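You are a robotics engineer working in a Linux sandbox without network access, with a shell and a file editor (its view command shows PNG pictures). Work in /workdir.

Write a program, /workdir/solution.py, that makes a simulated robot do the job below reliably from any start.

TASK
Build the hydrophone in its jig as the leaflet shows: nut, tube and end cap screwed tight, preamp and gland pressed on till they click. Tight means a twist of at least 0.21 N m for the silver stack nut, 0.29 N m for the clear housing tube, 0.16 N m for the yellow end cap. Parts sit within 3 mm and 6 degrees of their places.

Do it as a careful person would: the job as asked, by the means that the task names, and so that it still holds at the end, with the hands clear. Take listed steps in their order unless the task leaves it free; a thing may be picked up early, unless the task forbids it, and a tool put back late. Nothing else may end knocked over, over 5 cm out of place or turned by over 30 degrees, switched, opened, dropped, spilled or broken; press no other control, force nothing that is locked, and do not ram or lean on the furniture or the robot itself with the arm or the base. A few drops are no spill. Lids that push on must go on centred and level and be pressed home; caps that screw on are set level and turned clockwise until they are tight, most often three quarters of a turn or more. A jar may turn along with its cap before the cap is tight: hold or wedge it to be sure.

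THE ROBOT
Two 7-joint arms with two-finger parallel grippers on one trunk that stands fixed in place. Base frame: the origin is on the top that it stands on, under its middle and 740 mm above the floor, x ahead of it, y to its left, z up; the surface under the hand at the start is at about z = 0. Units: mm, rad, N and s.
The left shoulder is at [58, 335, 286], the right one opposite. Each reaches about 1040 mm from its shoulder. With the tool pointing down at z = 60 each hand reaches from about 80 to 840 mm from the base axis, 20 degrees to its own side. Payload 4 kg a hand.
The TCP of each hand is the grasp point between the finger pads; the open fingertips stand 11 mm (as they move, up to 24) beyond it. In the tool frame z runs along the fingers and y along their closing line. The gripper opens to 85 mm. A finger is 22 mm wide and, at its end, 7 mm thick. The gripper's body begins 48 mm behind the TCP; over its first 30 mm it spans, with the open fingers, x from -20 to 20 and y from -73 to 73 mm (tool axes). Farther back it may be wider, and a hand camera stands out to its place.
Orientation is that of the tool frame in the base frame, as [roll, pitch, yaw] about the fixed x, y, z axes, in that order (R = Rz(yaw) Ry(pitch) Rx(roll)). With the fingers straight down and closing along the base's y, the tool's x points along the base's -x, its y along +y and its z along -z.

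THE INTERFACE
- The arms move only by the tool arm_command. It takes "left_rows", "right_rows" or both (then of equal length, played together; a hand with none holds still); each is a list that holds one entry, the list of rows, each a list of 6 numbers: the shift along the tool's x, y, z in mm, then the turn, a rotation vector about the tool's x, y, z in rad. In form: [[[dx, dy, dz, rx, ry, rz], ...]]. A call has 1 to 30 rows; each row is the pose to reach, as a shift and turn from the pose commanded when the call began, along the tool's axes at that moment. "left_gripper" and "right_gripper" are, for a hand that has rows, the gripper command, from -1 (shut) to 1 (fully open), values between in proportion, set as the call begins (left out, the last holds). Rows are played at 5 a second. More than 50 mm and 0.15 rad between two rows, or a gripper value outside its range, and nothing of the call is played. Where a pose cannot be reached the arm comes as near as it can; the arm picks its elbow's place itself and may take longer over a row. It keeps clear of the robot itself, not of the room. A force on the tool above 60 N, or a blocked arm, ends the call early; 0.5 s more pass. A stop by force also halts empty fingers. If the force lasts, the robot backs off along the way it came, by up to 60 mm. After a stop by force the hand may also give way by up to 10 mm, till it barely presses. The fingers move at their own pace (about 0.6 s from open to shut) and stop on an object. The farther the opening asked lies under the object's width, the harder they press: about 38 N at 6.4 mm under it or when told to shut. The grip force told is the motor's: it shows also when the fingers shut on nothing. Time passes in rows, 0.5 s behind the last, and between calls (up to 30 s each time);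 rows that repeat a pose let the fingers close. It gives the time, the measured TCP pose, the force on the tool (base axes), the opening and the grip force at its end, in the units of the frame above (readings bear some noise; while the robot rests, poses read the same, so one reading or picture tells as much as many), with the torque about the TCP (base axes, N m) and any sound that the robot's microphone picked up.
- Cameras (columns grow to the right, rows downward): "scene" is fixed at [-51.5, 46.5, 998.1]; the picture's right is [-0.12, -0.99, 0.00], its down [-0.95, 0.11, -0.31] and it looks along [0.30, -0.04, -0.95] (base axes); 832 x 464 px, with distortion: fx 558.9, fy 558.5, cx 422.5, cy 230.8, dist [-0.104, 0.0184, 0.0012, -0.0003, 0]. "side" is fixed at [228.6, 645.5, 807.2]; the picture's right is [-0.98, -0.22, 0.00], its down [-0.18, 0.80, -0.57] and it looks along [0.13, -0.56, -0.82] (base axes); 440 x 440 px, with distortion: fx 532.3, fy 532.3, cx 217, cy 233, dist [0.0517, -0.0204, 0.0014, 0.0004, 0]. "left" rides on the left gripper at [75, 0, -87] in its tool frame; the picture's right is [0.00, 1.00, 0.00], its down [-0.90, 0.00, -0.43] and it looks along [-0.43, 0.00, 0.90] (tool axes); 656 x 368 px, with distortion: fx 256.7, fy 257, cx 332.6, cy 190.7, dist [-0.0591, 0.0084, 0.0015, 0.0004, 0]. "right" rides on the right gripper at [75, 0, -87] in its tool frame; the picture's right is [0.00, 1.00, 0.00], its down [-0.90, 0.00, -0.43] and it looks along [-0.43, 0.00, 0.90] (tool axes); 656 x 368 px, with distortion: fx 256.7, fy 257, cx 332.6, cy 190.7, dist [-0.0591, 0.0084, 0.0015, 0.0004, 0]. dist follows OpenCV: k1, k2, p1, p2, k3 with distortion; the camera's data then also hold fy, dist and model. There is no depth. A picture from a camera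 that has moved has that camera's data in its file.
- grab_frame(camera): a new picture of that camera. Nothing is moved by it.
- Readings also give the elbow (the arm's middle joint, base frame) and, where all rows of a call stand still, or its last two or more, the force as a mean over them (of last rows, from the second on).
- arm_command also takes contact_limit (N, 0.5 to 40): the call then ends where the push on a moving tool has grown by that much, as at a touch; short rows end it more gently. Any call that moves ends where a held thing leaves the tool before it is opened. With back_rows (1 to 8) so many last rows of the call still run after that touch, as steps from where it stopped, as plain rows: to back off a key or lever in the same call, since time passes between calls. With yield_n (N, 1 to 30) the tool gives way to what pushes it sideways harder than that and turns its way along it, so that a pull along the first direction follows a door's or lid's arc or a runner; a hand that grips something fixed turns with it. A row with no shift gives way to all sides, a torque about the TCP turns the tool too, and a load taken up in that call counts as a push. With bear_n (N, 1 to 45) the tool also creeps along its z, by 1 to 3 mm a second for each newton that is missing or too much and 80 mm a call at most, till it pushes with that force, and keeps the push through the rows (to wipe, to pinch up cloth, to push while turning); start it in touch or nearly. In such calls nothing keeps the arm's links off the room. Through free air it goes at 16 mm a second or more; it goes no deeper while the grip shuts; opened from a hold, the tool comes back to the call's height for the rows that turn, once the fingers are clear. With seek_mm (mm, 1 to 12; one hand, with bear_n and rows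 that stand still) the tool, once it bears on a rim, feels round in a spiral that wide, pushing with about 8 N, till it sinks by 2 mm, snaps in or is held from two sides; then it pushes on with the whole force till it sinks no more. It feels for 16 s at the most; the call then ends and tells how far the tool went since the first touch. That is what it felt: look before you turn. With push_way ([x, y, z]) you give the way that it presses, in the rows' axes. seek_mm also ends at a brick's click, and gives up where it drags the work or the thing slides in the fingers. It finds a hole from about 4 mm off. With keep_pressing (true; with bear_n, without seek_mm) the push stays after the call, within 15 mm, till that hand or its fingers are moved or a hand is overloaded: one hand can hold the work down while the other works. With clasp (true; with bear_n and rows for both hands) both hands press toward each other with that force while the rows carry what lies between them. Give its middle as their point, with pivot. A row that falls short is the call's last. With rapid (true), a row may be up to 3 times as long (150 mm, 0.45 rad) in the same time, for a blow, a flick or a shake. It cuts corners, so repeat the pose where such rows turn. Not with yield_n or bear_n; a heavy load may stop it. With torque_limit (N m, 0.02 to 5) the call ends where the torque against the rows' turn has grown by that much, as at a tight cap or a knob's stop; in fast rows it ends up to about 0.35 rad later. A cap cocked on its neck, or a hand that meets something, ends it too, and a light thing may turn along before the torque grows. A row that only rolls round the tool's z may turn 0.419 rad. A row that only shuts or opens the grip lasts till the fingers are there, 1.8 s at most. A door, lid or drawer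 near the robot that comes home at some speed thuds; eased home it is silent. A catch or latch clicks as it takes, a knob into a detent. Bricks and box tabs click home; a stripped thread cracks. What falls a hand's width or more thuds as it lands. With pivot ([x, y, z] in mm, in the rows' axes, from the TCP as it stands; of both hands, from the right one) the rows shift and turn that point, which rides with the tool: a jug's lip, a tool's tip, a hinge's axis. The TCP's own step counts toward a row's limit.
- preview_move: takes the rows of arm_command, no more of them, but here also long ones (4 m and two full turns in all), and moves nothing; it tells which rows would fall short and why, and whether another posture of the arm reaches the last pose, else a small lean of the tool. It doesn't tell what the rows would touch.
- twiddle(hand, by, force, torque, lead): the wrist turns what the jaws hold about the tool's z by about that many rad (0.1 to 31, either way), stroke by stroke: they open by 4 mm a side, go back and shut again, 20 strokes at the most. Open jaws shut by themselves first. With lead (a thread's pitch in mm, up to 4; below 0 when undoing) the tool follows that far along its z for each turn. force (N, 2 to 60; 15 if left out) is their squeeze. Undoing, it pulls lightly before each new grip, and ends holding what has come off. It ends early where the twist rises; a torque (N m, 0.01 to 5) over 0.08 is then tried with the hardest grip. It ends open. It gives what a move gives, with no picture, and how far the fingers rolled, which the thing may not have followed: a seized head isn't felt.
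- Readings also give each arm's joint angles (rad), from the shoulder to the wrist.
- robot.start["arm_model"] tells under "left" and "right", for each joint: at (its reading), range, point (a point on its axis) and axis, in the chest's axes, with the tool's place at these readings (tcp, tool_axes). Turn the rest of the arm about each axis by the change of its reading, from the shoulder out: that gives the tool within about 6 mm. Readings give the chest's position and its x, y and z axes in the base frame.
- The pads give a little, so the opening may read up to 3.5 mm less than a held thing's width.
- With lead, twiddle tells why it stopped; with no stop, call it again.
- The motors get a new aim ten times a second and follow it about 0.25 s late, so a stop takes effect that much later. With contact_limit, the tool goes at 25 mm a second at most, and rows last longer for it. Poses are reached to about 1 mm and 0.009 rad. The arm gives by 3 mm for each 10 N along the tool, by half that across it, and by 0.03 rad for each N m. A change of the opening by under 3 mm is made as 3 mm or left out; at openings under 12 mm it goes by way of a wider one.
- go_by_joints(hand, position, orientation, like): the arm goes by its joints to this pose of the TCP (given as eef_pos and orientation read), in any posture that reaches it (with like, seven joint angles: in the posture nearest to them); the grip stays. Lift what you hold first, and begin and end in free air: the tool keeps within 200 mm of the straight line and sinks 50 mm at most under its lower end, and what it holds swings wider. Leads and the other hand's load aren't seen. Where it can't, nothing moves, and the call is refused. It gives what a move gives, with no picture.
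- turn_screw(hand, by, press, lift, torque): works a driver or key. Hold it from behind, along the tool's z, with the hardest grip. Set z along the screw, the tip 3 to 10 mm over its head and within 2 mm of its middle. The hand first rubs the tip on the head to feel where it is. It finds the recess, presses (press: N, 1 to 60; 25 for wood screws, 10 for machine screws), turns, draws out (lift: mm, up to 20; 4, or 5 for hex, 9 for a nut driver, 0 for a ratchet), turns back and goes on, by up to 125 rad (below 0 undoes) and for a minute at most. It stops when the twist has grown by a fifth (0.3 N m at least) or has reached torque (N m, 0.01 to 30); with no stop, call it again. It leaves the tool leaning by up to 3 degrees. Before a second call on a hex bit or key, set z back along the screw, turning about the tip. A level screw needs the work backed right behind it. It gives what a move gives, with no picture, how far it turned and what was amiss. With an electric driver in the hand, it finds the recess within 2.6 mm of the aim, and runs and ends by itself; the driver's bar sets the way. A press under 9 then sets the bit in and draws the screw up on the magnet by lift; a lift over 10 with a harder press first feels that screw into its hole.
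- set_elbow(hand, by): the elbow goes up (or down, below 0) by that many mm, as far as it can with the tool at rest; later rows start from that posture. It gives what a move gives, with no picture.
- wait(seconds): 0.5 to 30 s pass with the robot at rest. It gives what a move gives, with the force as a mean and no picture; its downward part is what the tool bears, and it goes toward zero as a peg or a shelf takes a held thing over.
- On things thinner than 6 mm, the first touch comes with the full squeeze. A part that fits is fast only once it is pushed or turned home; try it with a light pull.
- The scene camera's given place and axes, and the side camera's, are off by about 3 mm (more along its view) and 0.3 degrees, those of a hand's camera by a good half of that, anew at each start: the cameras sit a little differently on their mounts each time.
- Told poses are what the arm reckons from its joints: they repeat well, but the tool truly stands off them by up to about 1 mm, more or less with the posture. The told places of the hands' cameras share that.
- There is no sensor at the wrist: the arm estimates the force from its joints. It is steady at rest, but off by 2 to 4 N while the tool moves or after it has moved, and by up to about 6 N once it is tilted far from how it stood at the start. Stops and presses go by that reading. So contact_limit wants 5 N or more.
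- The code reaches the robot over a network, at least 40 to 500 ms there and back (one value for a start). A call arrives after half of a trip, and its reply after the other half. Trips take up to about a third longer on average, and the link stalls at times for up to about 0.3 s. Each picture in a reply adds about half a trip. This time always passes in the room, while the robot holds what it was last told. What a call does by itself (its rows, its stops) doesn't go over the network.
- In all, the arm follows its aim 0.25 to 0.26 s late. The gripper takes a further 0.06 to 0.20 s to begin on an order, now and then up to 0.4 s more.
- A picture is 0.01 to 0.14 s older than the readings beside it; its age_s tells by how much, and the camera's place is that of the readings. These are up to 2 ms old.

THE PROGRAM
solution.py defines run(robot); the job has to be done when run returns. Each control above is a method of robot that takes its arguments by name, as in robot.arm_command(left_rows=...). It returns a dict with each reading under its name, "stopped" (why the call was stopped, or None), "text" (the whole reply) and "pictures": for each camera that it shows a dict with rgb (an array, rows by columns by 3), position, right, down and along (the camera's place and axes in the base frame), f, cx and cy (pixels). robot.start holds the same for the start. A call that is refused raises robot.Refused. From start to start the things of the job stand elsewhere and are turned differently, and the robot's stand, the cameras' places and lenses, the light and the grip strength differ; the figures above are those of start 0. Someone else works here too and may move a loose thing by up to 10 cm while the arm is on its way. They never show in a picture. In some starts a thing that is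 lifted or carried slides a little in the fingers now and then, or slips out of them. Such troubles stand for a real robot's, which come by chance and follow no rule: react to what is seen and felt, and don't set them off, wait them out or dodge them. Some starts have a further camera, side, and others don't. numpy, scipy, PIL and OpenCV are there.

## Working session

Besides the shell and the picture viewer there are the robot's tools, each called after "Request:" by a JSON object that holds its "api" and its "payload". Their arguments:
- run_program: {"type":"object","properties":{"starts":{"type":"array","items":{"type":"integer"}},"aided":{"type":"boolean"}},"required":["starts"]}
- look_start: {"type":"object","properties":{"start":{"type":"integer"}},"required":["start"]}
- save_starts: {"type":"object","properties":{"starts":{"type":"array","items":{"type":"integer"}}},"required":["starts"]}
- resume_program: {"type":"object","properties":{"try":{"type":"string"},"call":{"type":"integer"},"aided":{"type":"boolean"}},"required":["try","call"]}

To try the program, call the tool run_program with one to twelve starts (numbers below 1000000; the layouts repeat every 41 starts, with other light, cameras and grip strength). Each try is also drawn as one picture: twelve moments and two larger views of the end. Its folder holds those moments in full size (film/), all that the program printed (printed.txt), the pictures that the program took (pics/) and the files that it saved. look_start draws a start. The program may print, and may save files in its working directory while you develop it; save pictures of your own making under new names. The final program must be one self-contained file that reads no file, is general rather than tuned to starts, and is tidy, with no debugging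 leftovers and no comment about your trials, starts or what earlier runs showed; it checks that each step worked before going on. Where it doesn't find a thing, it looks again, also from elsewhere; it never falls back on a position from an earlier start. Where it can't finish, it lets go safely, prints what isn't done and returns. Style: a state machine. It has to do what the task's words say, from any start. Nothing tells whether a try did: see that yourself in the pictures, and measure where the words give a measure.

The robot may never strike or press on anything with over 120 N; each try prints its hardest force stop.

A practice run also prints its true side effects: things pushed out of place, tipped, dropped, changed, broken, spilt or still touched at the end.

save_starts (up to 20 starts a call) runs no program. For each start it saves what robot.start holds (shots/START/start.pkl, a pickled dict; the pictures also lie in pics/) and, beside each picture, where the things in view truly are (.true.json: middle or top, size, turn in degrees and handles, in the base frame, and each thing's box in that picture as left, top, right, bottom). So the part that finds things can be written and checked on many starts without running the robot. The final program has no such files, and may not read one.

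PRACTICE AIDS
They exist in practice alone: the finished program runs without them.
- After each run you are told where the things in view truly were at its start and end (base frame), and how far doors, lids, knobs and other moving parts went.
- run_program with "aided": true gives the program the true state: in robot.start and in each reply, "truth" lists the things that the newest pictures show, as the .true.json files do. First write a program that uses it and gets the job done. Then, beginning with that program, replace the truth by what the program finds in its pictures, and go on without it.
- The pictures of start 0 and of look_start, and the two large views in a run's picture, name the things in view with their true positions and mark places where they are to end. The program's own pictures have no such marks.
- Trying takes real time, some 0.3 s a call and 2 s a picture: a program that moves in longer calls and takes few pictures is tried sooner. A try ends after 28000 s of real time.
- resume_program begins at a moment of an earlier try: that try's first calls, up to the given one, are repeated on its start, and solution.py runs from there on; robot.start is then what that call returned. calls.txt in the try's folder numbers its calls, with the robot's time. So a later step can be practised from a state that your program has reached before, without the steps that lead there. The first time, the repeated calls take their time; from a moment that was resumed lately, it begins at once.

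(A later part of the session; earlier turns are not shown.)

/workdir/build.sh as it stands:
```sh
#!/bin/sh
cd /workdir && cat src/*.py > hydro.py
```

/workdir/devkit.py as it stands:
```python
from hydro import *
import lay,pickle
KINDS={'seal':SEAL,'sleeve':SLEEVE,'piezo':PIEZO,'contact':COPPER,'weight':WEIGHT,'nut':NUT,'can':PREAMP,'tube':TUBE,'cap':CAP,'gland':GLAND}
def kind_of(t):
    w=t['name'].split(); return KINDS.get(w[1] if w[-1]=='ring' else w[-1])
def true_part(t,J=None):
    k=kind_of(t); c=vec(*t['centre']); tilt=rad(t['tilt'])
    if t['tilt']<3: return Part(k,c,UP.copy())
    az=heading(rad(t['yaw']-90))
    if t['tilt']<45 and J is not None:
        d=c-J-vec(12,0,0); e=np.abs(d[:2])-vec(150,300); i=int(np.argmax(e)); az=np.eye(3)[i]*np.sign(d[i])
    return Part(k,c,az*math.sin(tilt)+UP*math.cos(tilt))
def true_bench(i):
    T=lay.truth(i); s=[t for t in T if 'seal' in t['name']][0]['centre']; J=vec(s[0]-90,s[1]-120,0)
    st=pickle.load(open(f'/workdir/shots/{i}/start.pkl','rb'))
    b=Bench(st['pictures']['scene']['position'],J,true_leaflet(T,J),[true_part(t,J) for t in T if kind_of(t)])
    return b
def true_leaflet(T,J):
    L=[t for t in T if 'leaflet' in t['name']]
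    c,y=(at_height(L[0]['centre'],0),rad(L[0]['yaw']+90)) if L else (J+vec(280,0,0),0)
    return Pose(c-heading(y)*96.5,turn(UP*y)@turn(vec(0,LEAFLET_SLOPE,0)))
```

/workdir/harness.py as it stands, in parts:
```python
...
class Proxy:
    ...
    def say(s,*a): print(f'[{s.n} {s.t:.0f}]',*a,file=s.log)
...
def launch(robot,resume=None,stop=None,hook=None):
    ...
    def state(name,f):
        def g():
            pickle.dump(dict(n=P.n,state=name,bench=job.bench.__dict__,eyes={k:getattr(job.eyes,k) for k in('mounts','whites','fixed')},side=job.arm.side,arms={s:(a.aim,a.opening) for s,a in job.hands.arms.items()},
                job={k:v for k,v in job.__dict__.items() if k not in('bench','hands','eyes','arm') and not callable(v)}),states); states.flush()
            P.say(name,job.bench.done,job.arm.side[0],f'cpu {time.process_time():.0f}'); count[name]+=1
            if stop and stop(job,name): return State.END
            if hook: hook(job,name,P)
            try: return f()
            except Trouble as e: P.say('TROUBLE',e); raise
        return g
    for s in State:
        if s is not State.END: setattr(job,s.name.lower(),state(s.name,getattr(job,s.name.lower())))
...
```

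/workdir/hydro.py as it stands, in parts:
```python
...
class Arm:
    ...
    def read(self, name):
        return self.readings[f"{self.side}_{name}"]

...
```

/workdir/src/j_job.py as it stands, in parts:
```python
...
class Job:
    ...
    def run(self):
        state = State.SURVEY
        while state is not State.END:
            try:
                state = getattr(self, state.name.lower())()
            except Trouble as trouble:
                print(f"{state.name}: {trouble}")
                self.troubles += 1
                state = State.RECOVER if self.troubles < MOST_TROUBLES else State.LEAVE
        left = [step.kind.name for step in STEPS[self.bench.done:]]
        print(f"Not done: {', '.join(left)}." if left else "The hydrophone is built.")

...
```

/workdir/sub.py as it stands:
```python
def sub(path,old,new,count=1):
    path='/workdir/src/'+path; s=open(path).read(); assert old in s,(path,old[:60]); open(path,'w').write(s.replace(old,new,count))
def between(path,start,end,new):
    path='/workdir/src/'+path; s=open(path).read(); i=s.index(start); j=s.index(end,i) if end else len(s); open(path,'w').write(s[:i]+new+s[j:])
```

```bash
cd /workdir; cat src/g_eyes.py
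```

```text
# ---------------------------------------------------------------- finding things

FOOT = (Band("silver", PLATE_TOP, BOSS_TOP, 0, 22), Band("silver", BOSS_TOP, ROD_TOP, 0, 3))
PLATE = tuple(vec(36 * x, 36 * y, PLATE_TOP) for x, y in ((1, 1), (-1, 1), (-1, -1), (1, -1)))
LEVEL = vec(1e-4, 1e-4, 1e-4)


def work_bands(done):
    """The foot with the parts that are on it after so many steps."""
    return FOOT + tuple(band.lifted(step.home) for step in STEPS[:done] for band in step.kind.bands)


@cache
def work_shape(done):
    return Shape(work_bands(done), PLATE)


def corrected(camera, mount):
    """The camera's true pose, from the told one and the error of its mount (a shift and a turn)."""
    return Pose(camera.to_world(mount[:3]), camera.axes @ turn(mount[3:]))


def landmarks():
    """The foot and the rings on their holders: each one's shape, place beside the rod, and the height of its top."""
    marks = [(work_shape(0), 0 * UP, PLATE_TOP)]
    for x, y in PEDESTALS:
        kind = PIEZO if y > 0 else COPPER
        marks.append((shape_of(kind), vec(x, y, HOLDER_TOP + kind.half), kind.half))
    return marks


def find_board(view):
    """The place of the rod, from the green board round it; None if the picture does not show the board."""
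    cell = 4
    grid = flat_grid((0, -700), (760, 700), cell, BOARD_TOP)
    pixels = view.project(grid)
    green = (2 * is_green(view.sample(view.picture.rgb, pixels)) - 1) * view.sample(view.clear, pixels)
    size = tuple(int(length / cell) | 1 for length in (BOARD_TO - BOARD_FROM)[:2])
    _, share, _, (column, row) = cv2.minMaxLoc(cv2.blur(green.astype(np.float32), size, borderType=cv2.BORDER_CONSTANT))
    return at_height(grid[row, column] - (BOARD_FROM + BOARD_TO) / 2, 0) if share > 0.4 else None


def find_leaflet(view, jig):
    """The pose of the leaflet that leans behind the board; None if the picture does not show it."""
    def rim(inset):
        corners = [vec(0, y * (LEAFLET_WIDTH / 2 - inset), z) for y, z in ((1, 150), (1, inset), (-1, inset), (-1, 150))]
        return np.vstack([stroke(a, b, 15)[0] for a, b in zip(corners, corners[1:])])

    def paper(points):
        pixels = view.project(places[:, None] + points)
        return ((view.sample(view.picture.paint("paper"), pixels) - 0.5) * view.sample(view.clear, pixels)).mean(1)

    places = jig + flat_grid((BOARD_TO[0], -60), (BOARD_TO[0] + 50, 60), 2.5, 0).reshape(-1, 3)
    turns = [turn(UP * rad(yaw)) @ turn(vec(0, LEAFLET_SLOPE, 0)) for yaw in range(-4, 5)]
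    scores = np.array([sum(paper(rim(inset) @ axes.T) - paper(rim(-inset) @ axes.T) for inset in (3, 7)) / 2
                       for axes in turns])
    way, place = np.unravel_index(scores.argmax(), scores.shape)
    return Pose(places[place], turns[way]) if scores.max() > 0.25 else None


def calibrate(views, jig, leeway):
    """Finds the error of a camera's mount, and the place of the rod within the leeway, from views of the board."""
    marks, told = landmarks(), [view.camera for view in views]
    unknowns = np.r_[np.zeros(6), jig[:2], np.zeros(2 * len(marks) - 2)]
    spread = np.r_[3, 3, 4, [0.008] * 3, leeway, leeway, [0.3] * (2 * len(marks) - 2)]
    start = unknowns.copy()

    def settle(values):
        for view, camera in zip(views, told):
            view.camera = corrected(camera, values[:6])
        shifts = values[6:8] + np.r_[0, 0, values[8:]].reshape(-1, 2)
        return [place + np.r_[shift, 0] for (_, place, _), shift in zip(marks, shifts)]

    def misses(values):
        places = settle(values)
        errors = [view.project(places[i] + UP * marks[i][2]) - pixel for view, i, pixel in sightings]
        return np.r_[np.ravel(errors) / 0.25, (values - start) / spread]

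    for reach in (24, 2):
        sightings = []
        for (i, place), view in product(enumerate(settle(unknowns)), views):
            shape, _, top = marks[i]
            pose = Pose(place, np.eye(3))
            if view.shows(view.outline(shape, pose)[0]).mean() > 0.9:
                score, pixel = match(view, shape, pose, reach, 1 + (reach > 5))
                pose = Pose(view.point_at(pixel, place[2]), pose.axes)
                pose = fit([view], shape, pose, np.r_[3, 3, 1e-3, LEVEL])
                if score > 0.25:
                    sightings.append((view, i, view.project(pose.at + UP * top)))
        if len(sightings) < 2 * len(views):
            raise Trouble("too little of the board is seen to check the camera")
        unknowns = least_squares(misses, unknowns, loss="soft_l1", x_scale=spread).x
    settle(unknowns)
    return unknowns[:6], at_height(unknowns[6:8], 0)


def attitudes(kind):
    """The directions that a loose part's axis may have, the likeliest first."""
    lying = [heading(rad(azimuth)) for azimuth in range(0, 180 if kind.either_way else 360, 12)]
    if kind.half > kind.radius:
        return [UP] + lying + ([] if kind.either_way else [-UP])
    standing = [UP] + [unit(UP + 0.4 * heading(rad(azimuth))) for azimuth in range(0, 360, 45)]
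    return standing + lying[::2] + ([] if kind.either_way else [-UP])


def seen_at(view, part, pixel):
    """The part at its own height, shifted till its middle is seen at that pixel."""
    return replace(part, at=view.point_at(pixel, part.at[2]))


def coarseness(view, part):
    return int(np.clip(round(shape_of(part.kind).size * view.scale(part.at) / 32), 1, 6))


def likelihood(bench, part):
    """How likely a loose part is to lie like this."""
    tilt = min(part.tilt, math.pi - part.tilt)
    if part.kind.half > part.kind.radius:
        return 1.0
    steady = 1.0 if tilt < rad(1) else 0.75 if tilt > rad(70) else 0.95 if bench.props_up(part) else 0.8
    return steady * (0.9 if part.tilt > rad(110) else 1.0)


def ways_to_rest(bench, view, part):
    """The part as it may rest where the view shows it; near the board's edge there are several ways."""
    pixel, ways = view.project(part.at), {}
    for height, shift in product((0, BOARD_TOP), (0 * UP, vec(4, 4, 0), vec(-4, -4, 0), vec(4, -4, 0), vec(-4, 4, 0))):
        depth = part.kind.half if abs(part.axis[2]) > 0.45 else part.kind.radius
        laid = bench.laid(replace(part, at=view.point_at(pixel, height + depth) + shift))
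        ways[round(laid.at[2]), round(laid.axis[2], 1)] = laid
    return [seen_at(view, way, pixel) for way in ways.values()]


def refine(bench, views, part):
    """Fits a loose part to the pictures, of which the last shows it where it is given.
    Returns how well it matches them, and the part."""
    shape, rough = shape_of(part.kind), coarseness(views[-1], part)

    def fitted(guess, leeway, tilt):
        pose = fit(views, shape, guess.pose, vec(6, 6, leeway, tilt, tilt, tilt),
                   reaches=(2 * rough + 1, rough + 2, 3, 2, 2, 1.5))
        return Part(part.kind, pose.at, pose.axes[:, 2])

    options = [fitted(way, 1.5, 0.1) for way in ways_to_rest(bench, views[-1], part)]
    if abs(options[0].axis[2]) > math.cos(rad(25)):
        flat = replace(options[0], axis=UP * np.sign(part.axis[2]))
        options = [option for option in options if angle_between(option.axis, flat.axis) > rad(7)]
        options += [replace(fitted(way, 0.5, 1e-4), axis=flat.axis) for way in ways_to_rest(bench, views[-1], flat)]
    scores = [np.mean([match(view, shape, p.pose)[0] for view in views]) * likelihood(bench, p) for p in options]
    return max(scores), options[np.argmax(scores)]


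def seeds(bench, view, kind, around, radius):
    """Pixels worth a closer look: patches of the part's paint or, for a grey part, the dark spot of its hole."""
    cell, paint = 2.0, kind.bands[0].paint
    low = np.maximum(around[:2] - radius, bench.jig[:2] + TABLE_FROM)
    high = np.minimum(around[:2] + radius, bench.jig[:2] + TABLE_TO)
    if (high - low).min() < 2 * cell:
        return
    grid = flat_grid(low, high, cell, PLATE_TOP)
    pixels = view.project(grid)
    free = view.sample(view.clear, pixels) * ((bench.floor(grid, 1) < PLATE_TOP) | (PAINTS[paint].depth[0] > 0))
    likeness = view.sample(view.picture.paint(paint), pixels)

    def mean_within(reach, layer):
        disc = cv2.getStructuringElement(cv2.MORPH_ELLIPSE, (2 * round(reach / cell) + 1,) * 2)
        return cv2.filter2D(layer, -1, disc / disc.sum())

    heat = mean_within(kind.radius + 2, likeness * free)
    if paint == "silver":
        light = np.log(view.sample(view.picture.colours()[2], pixels) + 10)
        heat *= cv2.GaussianBlur(cv2.morphologyEx(light, cv2.MORPH_BLACKHAT, np.ones((7, 7), np.uint8)), (0, 0), 1) * 2
    else:
        heat = cv2.GaussianBlur(heat - mean_within(2 * kind.radius + 14, likeness), (0, 0), 1.5)
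    for _ in range(6):
        _, peak, _, (column, row) = cv2.minMaxLoc(heat)
        if peak < 0.11:
            return
        yield grid[row, column]
        cv2.circle(heat, (column, row), int(max(1.6 * kind.radius, 20) / cell), 0, -1)


def spot(bench, view, kind, around, radius):
    """What looks like that kind of part within the radius round a place, each with its score."""
    shape, anchor = shape_of(kind), (kind.bands[0].low + kind.bands[0].high) / 2
    found = []
    for seed in seeds(bench, view, kind, around, radius):
        guesses = []
        for axis in attitudes(kind):
            guess = bench.laid(Part(kind, seed - anchor * axis, axis))
            guess = seen_at(view, guess, view.project(seed - anchor * axis))
            reach = (0.5 * kind.radius + 4) * view.scale(seed)
            score, pixel = match(view, shape, guess.pose, reach, coarseness(view, guess))
            guesses.append((score * likelihood(bench, guess), len(guesses), seen_at(view, guess, pixel)))
            if score > 0.6:
                break
        best = [refine(bench, [view], guess) for score, _, guess in sorted(guesses)[-3:] if score > 0.12]
        found += sorted(best, key=lambda sighting: sighting[0])[-1:]
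    return found
```

```bash
cd /workdir; export OMP_NUM_THREADS=1; python - <<'E'
from sub import *
sub('j_job.py','''            except Trouble as trouble:
                print''','''            except (Trouble, ArithmeticError, ValueError, cv2.error) as trouble:
                print''')
s=open('/workdir/harness.py').read()
s=s.replace("""            except Trouble as e: P.say('TROUBLE',e); raise
""","""            except Trouble as e: P.say('TROUBLE',e); raise
            except Exception: P.say('TROUBLE EXC',traceback.format_exc()); raise
""")
open('/workdir/harness.py','w').write(s)
E
./build.sh; (A=0 N=2 timeout 560 python - < t/stock.py > /tmp/s0.txt 2>&1 &  A=1 N=2 timeout 560 python - < t/stock.py > /tmp/s1.txt 2>&1; wait); cut -c1-150 /tmp/s0.txt /tmp/s1.txt
```

```text
027_start46:65 seal ring 1 WRONG [438. 101.  11.] sc 0.61 e6 a11
027_start46:251 contact ring 2 WRONG [ 362. -142.   19.] sc 0.51 e1 a23
027_start46:268 contact ring 2 low 0.30 tilt 88
027_start50:463 housing tube 1 low 0.25 tilt 0
027_start50:497 housing tube 1 WRONG [ 320. -346.   28.] sc 0.26 e622 a89
027_start50:506 housing tube 1 WRONG [ 289. -474.   28.] sc 0.24 e752 a92
027_start50:559 housing tube 1 WRONG [ 320. -346.   28.] sc 0.23 e622 a91
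027_start50:568 housing tube 1 WRONG [ 289. -477.   28.] sc 0.24 e754 a92
027_start50:579 housing tube 1 low 0.24 tilt 0
{'ok': 126, 'wrong': 6, 'low': 3} 131s
027_start43:438 housing tube 1 WRONG [ 342. -467.   28.] sc 0.26 e999 a0
027_start43:473 housing tube 1 WRONG [ 366. -344.   28.] sc 0.26 e999 a0
027_start43:482 housing tube 1 WRONG [ 338. -526.   28.] sc 0.27 e999 a0
027_start43:489 housing tube 1 WRONG [ 342. -470.   28.] sc 0.25 e999 a0
027_start43:524 housing tube 1 WRONG [ 345. -344.   28.] sc 0.32 e999 a0
027_start43:533 housing tube 1 WRONG [ 338. -526.   28.] sc 0.26 e999 a0
027_start43:540 housing tube 1 WRONG [ 342. -467.   28.] sc 0.26 e999 a0
027_start43:543 housing tube 1 WRONG [675.  78.  28.] sc 0.22 e999 a0
027_start43:584 housing tube 1 WRONG [ 338. -526.   28.] sc 0.24 e999 a0
027_start43:591 housing tube 1 WRONG [ 342. -461.   28.] sc 0.24 e999 a0
027_start43:628 housing tube 1 WRONG [ 366. -345.   28.] sc 0.28 e999 a0
027_start43:637 housing tube 1 WRONG [ 338. -526.   28.] sc 0.23 e999 a0
027_start43:644 housing tube 1 WRONG [ 342. -467.   28.] sc 0.26 e999 a0
027_start43:680 housing tube 1 WRONG [ 368. -345.   28.] sc 0.32 e999 a0
027_start43:689 housing tube 1 WRONG [ 338. -526.   28.] sc 0.25 e999 a0
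027_start45:306 contact ring 1 WRONG [ 286. -166.   11.] sc 0.57 e9 a0
027_start47:471 housing tube 1 WRONG [-47. 233.  28.] sc 0.23 e612 a90
027_start47:472 housing tube 1 WRONG [ 346. -305.   32.] sc 0.25 e240 a81
027_start47:484 housing tube 1 WRONG [ 340. -488.   28.] sc 0.35 e411 a89
027_start47:506 housing tube 1 WRONG [ 339. -480.   28.] sc 0.27 e404 a91
027_start47:530 housing tube 1 low 0.23 tilt 0
027_start47:531 housing tube 1 WRONG [ 346. -305.   32.] sc 0.23 e241 a81; MISS [466. -99.  65.] tilt 0
027_start49:111 piezo ring 2 MISS [235.  80.  21.] tilt 0
027_start49:165 piezo ring 2 MISS [235. 150.  21.] tilt 0
027_start49:215 piezo ring 2 MISS [235. 150.  21.] tilt 0
027_start49:356 stack nut 1 WRONG [-62.  82.  14.] sc 0.38 e639 a97
027_start49:367 stack nut 1 WRONG [173. 119.  18.] sc 0.35 e583 a75
027_start49:375 stack nut 2 WRONG [  75. -103.   14.] sc 0.44 e409 a102
027_start49:391 stack nut 1 WRONG [156. -12.  18.] sc 0.40 e459 a77
027_start49:398 stack nut 2 WRONG [  44. -100.   14.] sc 0.23 e428 a89
027_start49:402 stack nut 1 WRONG [156. -14.  18.] sc 0.38 e458 a77
027_start49:411 stack nut 1 WRONG [156.  48.  18.] sc 0.39 e517 a77
027_start49:417 stack nut 2 WRONG [165.  79.  19.] sc 0.28 e545 a67
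027_start51:539 cable gland 1 WRONG [572. 432.   9.] sc 0.32 e551 a2
027_start51:571 cable gland 1 low 0.23 tilt 87
027_start51:581 cable gland 1 low 0.23 tilt 91
027_start51:584 cable gland 1 WRONG [337. 358.   9.] sc 0.27 e486 a1
027_start51:593 cable gland 1 WRONG [268. 358.   9.] sc 0.25 e509 a0
027_start51:596 cable gland 1 WRONG [  92. -538.    9.] sc 0.33 e571 a2
027_start51:609 cable gland 1 WRONG [678.  95.  20.] sc 0.34 e292 a90
{'ok': 128, 'wrong': 34, 'low': 3, 'miss': 4} 188s
```

```bash
cd /workdir; cat > solution.py <<'E'
import sys,time; sys.path.insert(0,'/workdir')
from harness import launch
T0=time.time()
def run(robot): launch(robot,stop=lambda job,name: job.troubles>=9 or time.time()-T0>3600)
E
```

```text
(no output)
```

Request:
{"api": "run_program", "payload": {"starts": [42,43,44,46,47,49,50,51,52,53], "aided": true}}

```text
start 42: the program ran to its end; ended at 1196 s after 511 calls; force stops 0; side effects: none; picture: runs/031_start42/film.png
truly, at the start (base frame, mm): red seal ring middle [395.0, 80.0, 20.0], turned -88.0 degrees; blue insulating sleeve middle [255.0, 82.0, 32.0], turned -92.0 degrees; cream piezo ring middle [310.0, 130.0, 21.0], turned -94.0 degrees; copper contact ring middle [235.0, -145.0, 20.0], turned -85.0 degrees; cream piezo ring middle [310.0, 200.0, 21.0], turned -89.0 degrees; copper contact ring middle [235.0, -215.0, 20.0], turned -89.0 degrees; cream piezo ring middle [235.0, 130.0, 21.0], turned -89.0 degrees; copper contact ring middle [310.0, -145.0, 20.0], turned -90.0 degrees; cream piezo ring middle [235.0, 200.0, 21.0], turned -94.0 degrees; brass tail weight middle [310.0, -215.0, 16.0], turned -92.0 degrees; silver stack nut middle [166.0, -241.0, 16.0], turned -61.0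 degrees; green preamp can middle [200.0, -293.0, 18.0], turned 91.0 degrees; clear housing tube middle [485.0, 192.0, 33.0], turned -76.0 degrees; yellow end cap middle [370.0, -317.0, 19.0], turned 98.0 degrees; black cable gland middle [427.0, -187.0, 18.0], turned -138.0 degrees; hydrophone leaflet middle [593.0, -60.0, 133.0], turned -92.0 degrees
truly, at the end (base frame, mm): red seal ring middle [306.0, -39.0, 21.0], turned -107.0 degrees; blue insulating sleeve middle [305.0, -40.0, 57.0], turned -94.0 degrees; cream piezo ring middle [306.0, -41.0, 38.0], turned -90.0 degrees; copper contact ring middle [306.0, -40.0, 57.0], turned -87.0 degrees; cream piezo ring middle [306.0, -40.0, 63.0], turned -93.0 degrees; copper contact ring middle [306.0, -40.0, 70.0], turned -93.0 degrees; cream piezo ring middle [306.0, -40.0, 51.0], turned -106.0 degrees; copper contact ring middle [305.0, -41.0, 44.0], turned -76.0 degrees; cream piezo ring middle [306.0, -40.0, 76.0], turned -98.0 degrees; brass tail weight middle [306.0, -40.0, 87.0], turned -68.0 degrees; silver stack nut middle [305.0, -40.0, 101.0], turned 41.0 degrees; green preamp can middle [305.0, -40.0, 118.0], turned 91.0 degrees; clear housing tube middle [305.0, -40.0, 80.0], turned -153.0 degrees; yellow end cap middle [305.0, -40.0, 136.0], turned 128.0 degrees; black cable gland middle [305.0, -40.0, 157.0], turned -86.0 degrees
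The hydrophone is built.
sim 1196 real 1164 cpu 63 MB 312

start 43: the program ran to its end; ended at 815 s after 514 calls; force stops 0; side effects: none; picture: runs/031_start43/film.png
truly, at the start (base frame, mm): red seal ring middle [445.0, 130.0, 20.0], turned -88.0 degrees; blue insulating sleeve middle [319.0, 339.0, 23.0], turned -160.0 degrees; cream piezo ring middle [360.0, 180.0, 21.0], turned -94.0 degrees; copper contact ring middle [285.0, -95.0, 20.0], turned -85.0 degrees; cream piezo ring middle [360.0, 250.0, 21.0], turned -89.0 degrees; copper contact ring middle [285.0, -165.0, 20.0], turned -89.0 degrees; cream piezo ring middle [285.0, 180.0, 21.0], turned -89.0 degrees; copper contact ring middle [360.0, -95.0, 20.0], turned -90.0 degrees; cream piezo ring middle [285.0, 250.0, 21.0], turned -94.0 degrees; brass tail weight middle [360.0, -225.0, 16.0], turned 31.0 degrees; silver stack nut middle [147.0, -221.0, 7.0], turned -43.0 degrees; green preamp can middle [293.0, -287.0, 18.0], turned -76.0 degrees; clear housing tube middle [456.0, 318.0, 35.0], turned 57.0 degrees; yellow end cap middle [450.0, -110.0, 19.0], turned -85.0 degrees; black cable gland middle [431.0, -266.0, 19.0], turned 137.0 degrees; hydrophone leaflet middle [646.0, -14.0, 133.0], turned -90.0 degrees
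truly, at the end (base frame, mm): red seal ring middle [356.0, 10.0, 22.0], turned -96.0 degrees; cream piezo ring middle [356.0, 10.0, 38.0], turned -97.0 degrees; copper contact ring middle [356.0, 10.0, 57.0], turned -73.0 degrees; cream piezo ring middle [355.0, 10.0, 64.0], turned -89.0 degrees; copper contact ring middle [356.0, 10.0, 70.0], turned -75.0 degrees; cream piezo ring middle [355.0, 10.0, 51.0], turned -104.0 degrees; copper contact ring middle [355.0, 10.0, 44.0], turned -74.0 degrees; cream piezo ring middle [356.0, 10.0, 76.0], turned -92.0 degrees; brass tail weight middle [355.0, 10.0, 87.0], turned 31.0 degrees; silver stack nut middle [147.0, -221.0, 7.0], turned -43.0 degrees; green preamp can middle [293.0, -287.0, 18.0], turned -76.0 degrees; clear housing tube middle [435.0, 349.0, 56.0], turned -76.0 degrees; yellow end cap middle [450.0, -110.0, 19.0], turned -85.0 degrees; black cable gland middle [425.0, -272.0, 19.0], turned -136.0 degrees
PICK: stopped in row 6 (left hand): the held thing left the tool; the commanded pose is now the measured one
LOOK: the stack nut is not where it was seen
LOOK: the stack nut is not where it was seen
LOOK: the stack nut is not where it was seen
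LOOK: the stack nut is not where it was seen
LOOK: the stack nut is not where it was seen
LOOK: the stack nut is not where it was seen
LOOK: the stack nut is not where it was seen
LOOK: the stack nut is not where it was seen
LOOK: the stack nut is not where it was seen
Not done: stack nut, preamp, housing tube, end cap, cable gland.
sim 814 real 581 cpu 93 MB 294

start 44: the program ran to its end; ended at 1353 s after 561 calls; force stops 0; side effects: none; picture: runs/031_start44/film.png
truly, at the start (base frame, mm): red seal ring middle [395.0, 80.0, 20.0], turned -88.0 degrees; blue insulating sleeve middle [168.0, 185.0, 32.0], turned 143.0 degrees; cream piezo ring middle [310.0, 130.0, 21.0], turned -94.0 degrees; copper contact ring middle [235.0, -145.0, 20.0], turned -85.0 degrees; cream piezo ring middle [310.0, 200.0, 21.0], turned -89.0 degrees; copper contact ring middle [235.0, -215.0, 20.0], turned -89.0 degrees; cream piezo ring middle [235.0, 130.0, 21.0], turned -89.0 degrees; copper contact ring middle [310.0, -145.0, 20.0], turned -90.0 degrees; cream piezo ring middle [235.0, 200.0, 21.0], turned -94.0 degrees; brass tail weight middle [272.0, -302.0, 16.0], turned -117.0 degrees; silver stack nut middle [184.0, -254.0, 16.0], turned 86.0 degrees; green preamp can middle [323.0, -402.0, 9.0], turned 94.0 degrees; clear housing tube middle [373.0, 290.0, 32.0], turned 62.0 degrees; yellow end cap middle [425.0, -82.0, 19.0], turned 16.0 degrees; black cable gland middle [424.0, -185.0, 19.0], turned 56.0 degrees; hydrophone leaflet middle [588.0, -13.0, 133.0], turned -89.0 degrees
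truly, at the end (base frame, mm): red seal ring middle [305.0, -40.0, 21.0], turned 94.0 degrees; blue insulating sleeve middle [305.0, -40.0, 57.0], turned 141.0 degrees; cream piezo ring middle [305.0, -40.0, 38.0], turned -103.0 degrees; copper contact ring middle [305.0, -39.0, 57.0], turned -86.0 degrees; cream piezo ring middle [305.0, -40.0, 63.0], turned -107.0 degrees; copper contact ring middle [305.0, -39.0, 70.0], turned -91.0 degrees; cream piezo ring middle [305.0, -40.0, 51.0], turned -106.0 degrees; copper contact ring middle [305.0, -40.0, 44.0], turned -75.0 degrees; cream piezo ring middle [305.0, -40.0, 76.0], turned -96.0 degrees; brass tail weight middle [305.0, -40.0, 87.0], turned -62.0 degrees; silver stack nut middle [305.0, -40.0, 101.0], turned -164.0 degrees; green preamp can middle [305.0, -40.0, 118.0], turned 35.0 degrees; clear housing tube middle [305.0, -40.0, 80.0], turned 2.0 degrees; yellow end cap middle [305.0, -40.0, 136.0], turned 18.0 degrees; black cable gland middle [305.0, -40.0, 157.0], turned -140.0 degrees
The hydrophone is built.
sim 1353 real 1218 cpu 60 MB 305

start 46: the program ran to its end; ended at 1194 s after 508 calls; force stops 0; side effects: none; picture: runs/031_start46/film.png
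truly, at the start (base frame, mm): red seal ring middle [445.0, 80.0, 20.0], turned -88.0 degrees; blue insulating sleeve middle [398.0, 312.0, 23.0], turned -127.0 degrees; cream piezo ring middle [360.0, 130.0, 21.0], turned -94.0 degrees; copper contact ring middle [285.0, -145.0, 20.0], turned -85.0 degrees; cream piezo ring middle [360.0, 200.0, 21.0], turned -89.0 degrees; copper contact ring middle [285.0, -215.0, 20.0], turned -89.0 degrees; cream piezo ring middle [285.0, 130.0, 21.0], turned -89.0 degrees; copper contact ring middle [360.0, -145.0, 20.0], turned -90.0 degrees; cream piezo ring middle [285.0, 200.0, 21.0], turned -94.0 degrees; brass tail weight middle [373.0, -229.0, 16.0], turned 142.0 degrees; silver stack nut middle [226.0, -237.0, 16.0], turned 4.0 degrees; green preamp can middle [362.0, -337.0, 18.0], turned 120.0 degrees; clear housing tube middle [484.0, 176.0, 35.0], turned -113.0 degrees; yellow end cap middle [478.0, -328.0, 19.0], turned -104.0 degrees; black cable gland middle [419.0, -147.0, 18.0], turned -140.0 degrees; hydrophone foot middle [355.0, -40.0, 66.0], turned -90.0 degrees
truly, at the end (base frame, mm): red seal ring middle [356.0, -40.0, 21.0], turned -92.0 degrees; blue insulating sleeve middle [355.0, -40.0, 57.0], turned -128.0 degrees; cream piezo ring middle [356.0, -40.0, 38.0], turned -97.0 degrees; copper contact ring middle [355.0, -40.0, 57.0], turned -90.0 degrees; cream piezo ring middle [356.0, -40.0, 63.0], turned -122.0 degrees; copper contact ring middle [355.0, -40.0, 70.0], turned -93.0 degrees; cream piezo ring middle [355.0, -40.0, 51.0], turned -107.0 degrees; copper contact ring middle [355.0, -40.0, 44.0], turned -90.0 degrees; cream piezo ring middle [355.0, -40.0, 76.0], turned -129.0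 degrees; brass tail weight middle [355.0, -40.0, 87.0], turned 148.0 degrees; silver stack nut middle [355.0, -40.0, 101.0], turned 105.0 degrees; green preamp can middle [355.0, -40.0, 118.0], turned 135.0 degrees; clear housing tube middle [355.0, -40.0, 80.0], turned 65.0 degrees; yellow end cap middle [355.0, -40.0, 136.0], turned -105.0 degrees; black cable gland middle [355.0, -40.0, 157.0], turned 146.0 degrees
The hydrophone is built.
sim 1194 real 1114 cpu 64 MB 295

start 47: the program ran to its end; ended at 341 s after 217 calls; force stops 0; side effects: none; picture: runs/031_start47/film.png
truly, at the start (base frame, mm): red seal ring middle [445.0, 130.0, 20.0], turned -88.0 degrees; blue insulating sleeve middle [391.0, 340.0, 23.0], turned -60.0 degrees; cream piezo ring middle [360.0, 180.0, 21.0], turned -94.0 degrees; copper contact ring middle [285.0, -95.0, 20.0], turned -85.0 degrees; cream piezo ring middle [360.0, 250.0, 21.0], turned -89.0 degrees; copper contact ring middle [285.0, -165.0, 20.0], turned -89.0 degrees; cream piezo ring middle [285.0, 180.0, 21.0], turned -89.0 degrees; copper contact ring middle [360.0, -95.0, 20.0], turned -90.0 degrees; cream piezo ring middle [285.0, 250.0, 21.0], turned -94.0 degrees; brass tail weight middle [219.0, -202.0, 16.0], turned 130.0 degrees; silver stack nut middle [361.0, -201.0, 16.0], turned 115.0 degrees; green preamp can middle [216.0, -324.0, 9.0], turned 115.0 degrees; clear housing tube middle [445.0, -6.0, 36.0], turned 77.0 degrees; yellow end cap middle [468.0, -339.0, 10.0], turned -96.0 degrees; black cable gland middle [421.0, 68.0, 19.0], turned -144.0 degrees; hydrophone leaflet middle [635.0, -9.0, 133.0], turned -88.0 degrees
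truly, at the end (base frame, mm): red seal ring middle [445.0, 130.0, 20.0], turned -88.0 degrees; blue insulating sleeve middle [391.0, 340.0, 23.0], turned -60.0 degrees; cream piezo ring middle [360.0, 180.0, 21.0], turned -94.0 degrees; copper contact ring middle [285.0, -95.0, 20.0], turned -85.0 degrees; cream piezo ring middle [360.0, 250.0, 21.0], turned -89.0 degrees; copper contact ring middle [285.0, -165.0, 20.0], turned -89.0 degrees; cream piezo ring middle [285.0, 180.0, 21.0], turned -89.0 degrees; copper contact ring middle [360.0, -95.0, 20.0], turned -90.0 degrees; cream piezo ring middle [285.0, 250.0, 21.0], turned -94.0 degrees; brass tail weight middle [219.0, -202.0, 16.0], turned 130.0 degrees; silver stack nut middle [361.0, -201.0, 16.0], turned 115.0 degrees; green preamp can middle [216.0, -324.0, 9.0], turned 115.0 degrees; clear housing tube middle [445.0, -6.0, 36.0], turned 77.0 degrees; yellow end cap middle [468.0, -339.0, 10.0], turned -96.0 degrees; black cable gland middle [421.0, 68.0, 19.0], turned -144.0 degrees; hydrophone foot middle [355.0, 10.0, 66.0], turned -90.0 degrees
SURVEY: too little of the board is seen to check the camera
SURVEY: too little of the board is seen to check the camera
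SURVEY: too little of the board is seen to check the camera
SURVEY: too little of the board is seen to check the camera
SURVEY: too little of the board is seen to check the camera
SURVEY: too little of the board is seen to check the camera
SURVEY: too little of the board is seen to check the camera
SURVEY: too little of the board is seen to check the camera
SURVEY: too little of the board is seen to check the camera
Not done: seal ring, sleeve, piezo ring, contact ring, piezo ring, contact ring, piezo ring, contact ring, piezo ring, tail weight, stack nut, preamp, housing tube, end cap, cable gland.
sim 340 real 216 cpu 29 MB 253

start 49: the program ran to its end; ended at 1672 s after 602 calls; force stops 0; side effects: none; picture: runs/031_start49/film.png
truly, at the start (base frame, mm): red seal ring middle [395.0, 30.0, 20.0], turned -88.0 degrees; blue insulating sleeve middle [348.0, -23.0, 32.0], turned 173.0 degrees; cream piezo ring middle [310.0, 80.0, 21.0], turned -94.0 degrees; copper contact ring middle [235.0, -195.0, 20.0], turned -85.0 degrees; cream piezo ring middle [310.0, 150.0, 21.0], turned -89.0 degrees; copper contact ring middle [235.0, -265.0, 20.0], turned -89.0 degrees; cream piezo ring middle [235.0, 80.0, 21.0], turned -89.0 degrees; copper contact ring middle [310.0, -195.0, 20.0], turned -90.0 degrees; cream piezo ring middle [235.0, 150.0, 21.0], turned -94.0 degrees; brass tail weight middle [252.0, -347.0, 16.0], turned 168.0 degrees; silver stack nut middle [288.0, -452.0, 7.0], turned -173.0 degrees; green preamp can middle [195.0, -319.0, 18.0], turned 14.0 degrees; clear housing tube middle [367.0, 240.0, 32.0], turned 91.0 degrees; yellow end cap middle [400.0, -132.0, 19.0], turned -114.0 degrees; black cable gland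 middle [397.0, -406.0, 9.0], turned -92.0 degrees; hydrophone leaflet middle [592.0, -87.0, 133.0], turned -92.0 degrees
truly, at the end (base frame, mm): red seal ring middle [305.0, -89.0, 21.0], turned -91.0 degrees; blue insulating sleeve middle [306.0, -90.0, 57.0], turned 169.0 degrees; cream piezo ring middle [306.0, -90.0, 38.0], turned -98.0 degrees; copper contact ring middle [306.0, -90.0, 57.0], turned -93.0 degrees; cream piezo ring middle [306.0, -90.0, 63.0], turned -95.0 degrees; copper contact ring middle [306.0, -90.0, 70.0], turned -97.0 degrees; cream piezo ring middle [306.0, -90.0, 51.0], turned -91.0 degrees; copper contact ring middle [306.0, -90.0, 44.0], turned -77.0 degrees; cream piezo ring middle [306.0, -90.0, 76.0], turned -117.0 degrees; brass tail weight middle [305.0, -90.0, 87.0], turned -39.0 degrees; silver stack nut middle [305.0, -90.0, 101.0], turned -132.0 degrees; green preamp can middle [305.0, -90.0, 118.0], turned 14.0 degrees; clear housing tube middle [305.0, -90.0, 80.0], turned -15.0 degrees; yellow end cap middle [305.0, -90.0, 136.0], turned -112.0 degrees; black cable gland middle [305.0, -90.0, 157.0], turned -167.0 degrees; hydrophone foot middle [305.0, -90.0, 66.0], turned -91.0 degrees
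The hydrophone is built.
sim 1672 real 1440 cpu 65 MB 312

start 50: the program ran to its end; ended at 1402 s after 595 calls; force stops 0; side effects: none; picture: runs/031_start50/film.png
truly, at the start (base frame, mm): red seal ring middle [395.0, 130.0, 20.0], turned -88.0 degrees; blue insulating sleeve middle [297.0, 77.0, 32.0], turned 17.0 degrees; cream piezo ring middle [310.0, 180.0, 21.0], turned -94.0 degrees; copper contact ring middle [235.0, -95.0, 20.0], turned -85.0 degrees; cream piezo ring middle [310.0, 250.0, 21.0], turned -89.0 degrees; copper contact ring middle [235.0, -165.0, 20.0], turned -89.0 degrees; cream piezo ring middle [235.0, 180.0, 21.0], turned -89.0 degrees; copper contact ring middle [310.0, -95.0, 20.0], turned -90.0 degrees; cream piezo ring middle [235.0, 250.0, 21.0], turned -94.0 degrees; brass tail weight middle [336.0, -202.0, 16.0], turned -55.0 degrees; silver stack nut middle [168.0, -266.0, 16.0], turned 139.0 degrees; green preamp can middle [254.0, -361.0, 9.0], turned 47.0 degrees; clear housing tube middle [389.0, 314.0, 35.0], turned 130.0 degrees; yellow end cap middle [407.0, -23.0, 19.0], turned 119.0 degrees; black cable gland middle [434.0, -233.0, 18.0], turned -89.0 degrees; hydrophone leaflet middle [585.0, -8.0, 133.0], turned -89.0 degrees
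truly, at the end (base frame, mm): red seal ring middle [306.0, 10.0, 21.0], turned -90.0 degrees; blue insulating sleeve middle [306.0, 10.0, 57.0], turned 20.0 degrees; cream piezo ring middle [306.0, 10.0, 38.0], turned -88.0 degrees; copper contact ring middle [306.0, 11.0, 57.0], turned -90.0 degrees; cream piezo ring middle [306.0, 10.0, 63.0], turned -150.0 degrees; copper contact ring middle [306.0, 10.0, 70.0], turned -90.0 degrees; cream piezo ring middle [306.0, 11.0, 51.0], turned -80.0 degrees; copper contact ring middle [306.0, 11.0, 44.0], turned -76.0 degrees; cream piezo ring middle [306.0, 11.0, 76.0], turned -97.0 degrees; brass tail weight middle [306.0, 10.0, 87.0], turned -59.0 degrees; silver stack nut middle [305.0, 10.0, 101.0], turned -86.0 degrees; green preamp can middle [305.0, 10.0, 118.0], turned 136.0 degrees; clear housing tube middle [305.0, 10.0, 80.0], turned -79.0 degrees; yellow end cap middle [305.0, 10.0, 136.0], turned 135.0 degrees; black cable gland middle [305.0, 10.0, 157.0], turned -89.0 degrees
FIT: stopped in row 8 (left hand): the held thing left the tool; the commanded pose is now the measured one
LOOK: the piezo ring is not where it was seen
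The hydrophone is built.
sim 1402 real 1264 cpu 77 MB 290

start 51: the program ran to its end; ended at 1423 s after 562 calls; force stops 0; side effects: none; picture: runs/031_start51/film.png
truly, at the start (base frame, mm): red seal ring middle [445.0, 80.0, 20.0], turned -88.0 degrees; blue insulating sleeve middle [242.0, 167.0, 32.0], turned -29.0 degrees; cream piezo ring middle [360.0, 130.0, 21.0], turned -94.0 degrees; copper contact ring middle [285.0, -145.0, 20.0], turned -85.0 degrees; cream piezo ring middle [360.0, 200.0, 21.0], turned -89.0 degrees; copper contact ring middle [285.0, -215.0, 20.0], turned -89.0 degrees; cream piezo ring middle [285.0, 130.0, 21.0], turned -89.0 degrees; copper contact ring middle [360.0, -145.0, 20.0], turned -90.0 degrees; cream piezo ring middle [285.0, 200.0, 21.0], turned -94.0 degrees; brass tail weight middle [401.0, -246.0, 16.0], turned -176.0 degrees; silver stack nut middle [193.0, -198.0, 7.0], turned -96.0 degrees; green preamp can middle [204.0, -390.0, 9.0], turned 107.0 degrees; clear housing tube middle [505.0, 256.0, 36.0], turned 65.0 degrees; yellow end cap middle [421.0, -360.0, 15.0], turned -133.0 degrees; black cable gland middle [429.0, -70.0, 19.0], turned -107.0 degrees; hydrophone leaflet middle [636.0, -35.0, 133.0], turned -88.0 degrees
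truly, at the end (base frame, mm): red seal ring middle [354.0, -41.0, 21.0], turned -90.0 degrees; blue insulating sleeve middle [355.0, -40.0, 57.0], turned -60.0 degrees; cream piezo ring middle [354.0, -41.0, 38.0], turned -89.0 degrees; copper contact ring middle [354.0, -41.0, 57.0], turned -90.0 degrees; cream piezo ring middle [354.0, -41.0, 63.0], turned -122.0 degrees; copper contact ring middle [354.0, -41.0, 70.0], turned -93.0 degrees; cream piezo ring middle [355.0, -41.0, 51.0], turned -107.0 degrees; copper contact ring middle [355.0, -41.0, 44.0], turned -76.0 degrees; cream piezo ring middle [354.0, -41.0, 76.0], turned -129.0 degrees; brass tail weight middle [355.0, -40.0, 87.0], turned 178.0 degrees; silver stack nut middle [355.0, -40.0, 101.0], turned 18.0 degrees; green preamp can middle [355.0, -40.0, 118.0], turned -164.0 degrees; clear housing tube middle [355.0, -40.0, 80.0], turned 74.0 degrees; yellow end cap middle [355.0, -40.0, 136.0], turned -116.0 degrees; black cable gland middle [355.0, -40.0, 157.0], turned -41.0 degrees
LOOK: the left hand fell short of its aim
The hydrophone is built.
sim 1423 real 1354 cpu 88 MB 327

start 52: the program ran to its end; ended at 4523 s after 2778 calls; force stops 0; side effects: none; picture: runs/031_start52/film.png
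truly, at the start (base frame, mm): red seal ring middle [395.0, 180.0, 20.0], turned -88.0 degrees; blue insulating sleeve middle [244.0, 139.0, 32.0], turned -171.0 degrees; cream piezo ring middle [310.0, 230.0, 21.0], turned -94.0 degrees; copper contact ring middle [235.0, -45.0, 20.0], turned -85.0 degrees; cream piezo ring middle [310.0, 300.0, 21.0], turned -89.0 degrees; copper contact ring middle [235.0, -115.0, 20.0], turned -89.0 degrees; cream piezo ring middle [235.0, 230.0, 21.0], turned -89.0 degrees; copper contact ring middle [310.0, -45.0, 20.0], turned -90.0 degrees; cream piezo ring middle [235.0, 300.0, 21.0], turned -94.0 degrees; brass tail weight middle [269.0, -243.0, 15.0], turned 170.0 degrees; silver stack nut middle [48.0, -157.0, 7.0], turned 82.0 degrees; green preamp can middle [350.0, -294.0, 9.0], turned 26.0 degrees; clear housing tube middle [443.0, -48.0, 36.0], turned 83.0 degrees; yellow end cap middle [356.0, -167.0, 19.0], turned 151.0 degrees; black cable gland middle [421.0, 20.0, 19.0], turned -71.0 degrees; hydrophone leaflet middle [585.0, 60.0, 133.0], turned -90.0 degrees
truly, at the end (base frame, mm): red seal ring middle [305.0, 60.0, 21.0], turned -90.0 degrees; blue insulating sleeve middle [305.0, 60.0, 57.0], turned 172.0 degrees; cream piezo ring middle [306.0, 59.0, 76.0], turned -130.0 degrees; copper contact ring middle [306.0, 60.0, 57.0], turned -87.0 degrees; cream piezo ring middle [306.0, 59.0, 38.0], turned -136.0 degrees; copper contact ring middle [305.0, 60.0, 70.0], turned -94.0 degrees; cream piezo ring middle [306.0, 60.0, 51.0], turned -90.0 degrees; copper contact ring middle [306.0, 59.0, 44.0], turned -91.0 degrees; cream piezo ring middle [305.0, 60.0, 63.0], turned -141.0 degrees; brass tail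 weight middle [305.0, 59.0, 87.0], turned 12.0 degrees; silver stack nut middle [305.0, 60.0, 101.0], turned -176.0 degrees; green preamp can middle [305.0, 60.0, 118.0], turned 55.0 degrees; clear housing tube middle [305.0, 60.0, 80.0], turned -104.0 degrees; yellow end cap middle [305.0, 60.0, 136.0], turned 154.0 degrees; black cable gland middle [305.0, 60.0, 157.0], turned 41.0 degrees
LOOK: the right hand fell short of its aim
LOOK: the right hand fell short of its aim
LOOK: the right hand fell short of its aim
LOOK: the right hand fell short of its aim
LOOK: the piezo ring is not where it was seen
The hydrophone is built.
sim 4523 real 3575 cpu 570 MB 297

start 53: the program ran to its end; ended at 1316 s after 601 calls; force stops 0; side effects: none; picture: runs/031_start53/film.png
truly, at the start (base frame, mm): red seal ring middle [395.0, 30.0, 20.0], turned -88.0 degrees; blue insulating sleeve middle [327.0, -33.0, 32.0], turned -149.0 degrees; cream piezo ring middle [310.0, 80.0, 21.0], turned -94.0 degrees; copper contact ring middle [235.0, -195.0, 20.0], turned -85.0 degrees; cream piezo ring middle [310.0, 150.0, 21.0], turned -89.0 degrees; copper contact ring middle [235.0, -265.0, 20.0], turned -89.0 degrees; cream piezo ring middle [235.0, 80.0, 21.0], turned -89.0 degrees; copper contact ring middle [310.0, -195.0, 20.0], turned -90.0 degrees; cream piezo ring middle [235.0, 150.0, 21.0], turned -94.0 degrees; brass tail weight middle [171.0, -393.0, 15.0], turned 7.0 degrees; silver stack nut middle [259.0, -465.0, 7.0], turned 75.0 degrees; green preamp can middle [346.0, -349.0, 18.0], turned -123.0 degrees; clear housing tube middle [380.0, 206.0, 35.0], turned 17.0 degrees; yellow end cap middle [415.0, -168.0, 19.0], turned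 -19.0 degrees; black cable gland middle [453.0, -352.0, 18.0], turned -86.0 degrees; hydrophone leaflet middle [593.0, -100.0, 133.0], turned -92.0 degrees
truly, at the end (base frame, mm): red seal ring middle [305.0, -89.0, 21.0], turned -90.0 degrees; cream piezo ring middle [305.0, -90.0, 38.0], turned -97.0 degrees; copper contact ring middle [306.0, -89.0, 57.0], turned -86.0 degrees; cream piezo ring middle [305.0, -89.0, 63.0], turned -92.0 degrees; copper contact ring middle [306.0, -89.0, 70.0], turned -93.0 degrees; cream piezo ring middle [306.0, -89.0, 51.0], turned -90.0 degrees; copper contact ring middle [306.0, -90.0, 44.0], turned -76.0 degrees; cream piezo ring middle [306.0, -90.0, 76.0], turned -113.0 degrees; brass tail weight middle [306.0, -90.0, 87.0], turned -162.0 degrees; silver stack nut middle [305.0, -90.0, 101.0], turned 167.0 degrees; green preamp can middle [305.0, -90.0, 118.0], turned -123.0 degrees; clear housing tube middle [305.0, -90.0, 80.0], turned 21.0 degrees; yellow end cap middle [305.0, -90.0, 136.0], turned -17.0 degrees; black cable gland middle [305.0, -90.0, 157.0], turned 131.0 degrees; hydrophone foot middle [305.0, -90.0, 66.0], turned -91.0 degrees; hydrophone kit board middle [315.0, -90.0, 12.0], turned -90.0 degrees
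LOOK: the cable gland is not where it was seen
The hydrophone is built.
sim 1316 real 1316 cpu 82 MB 293
```

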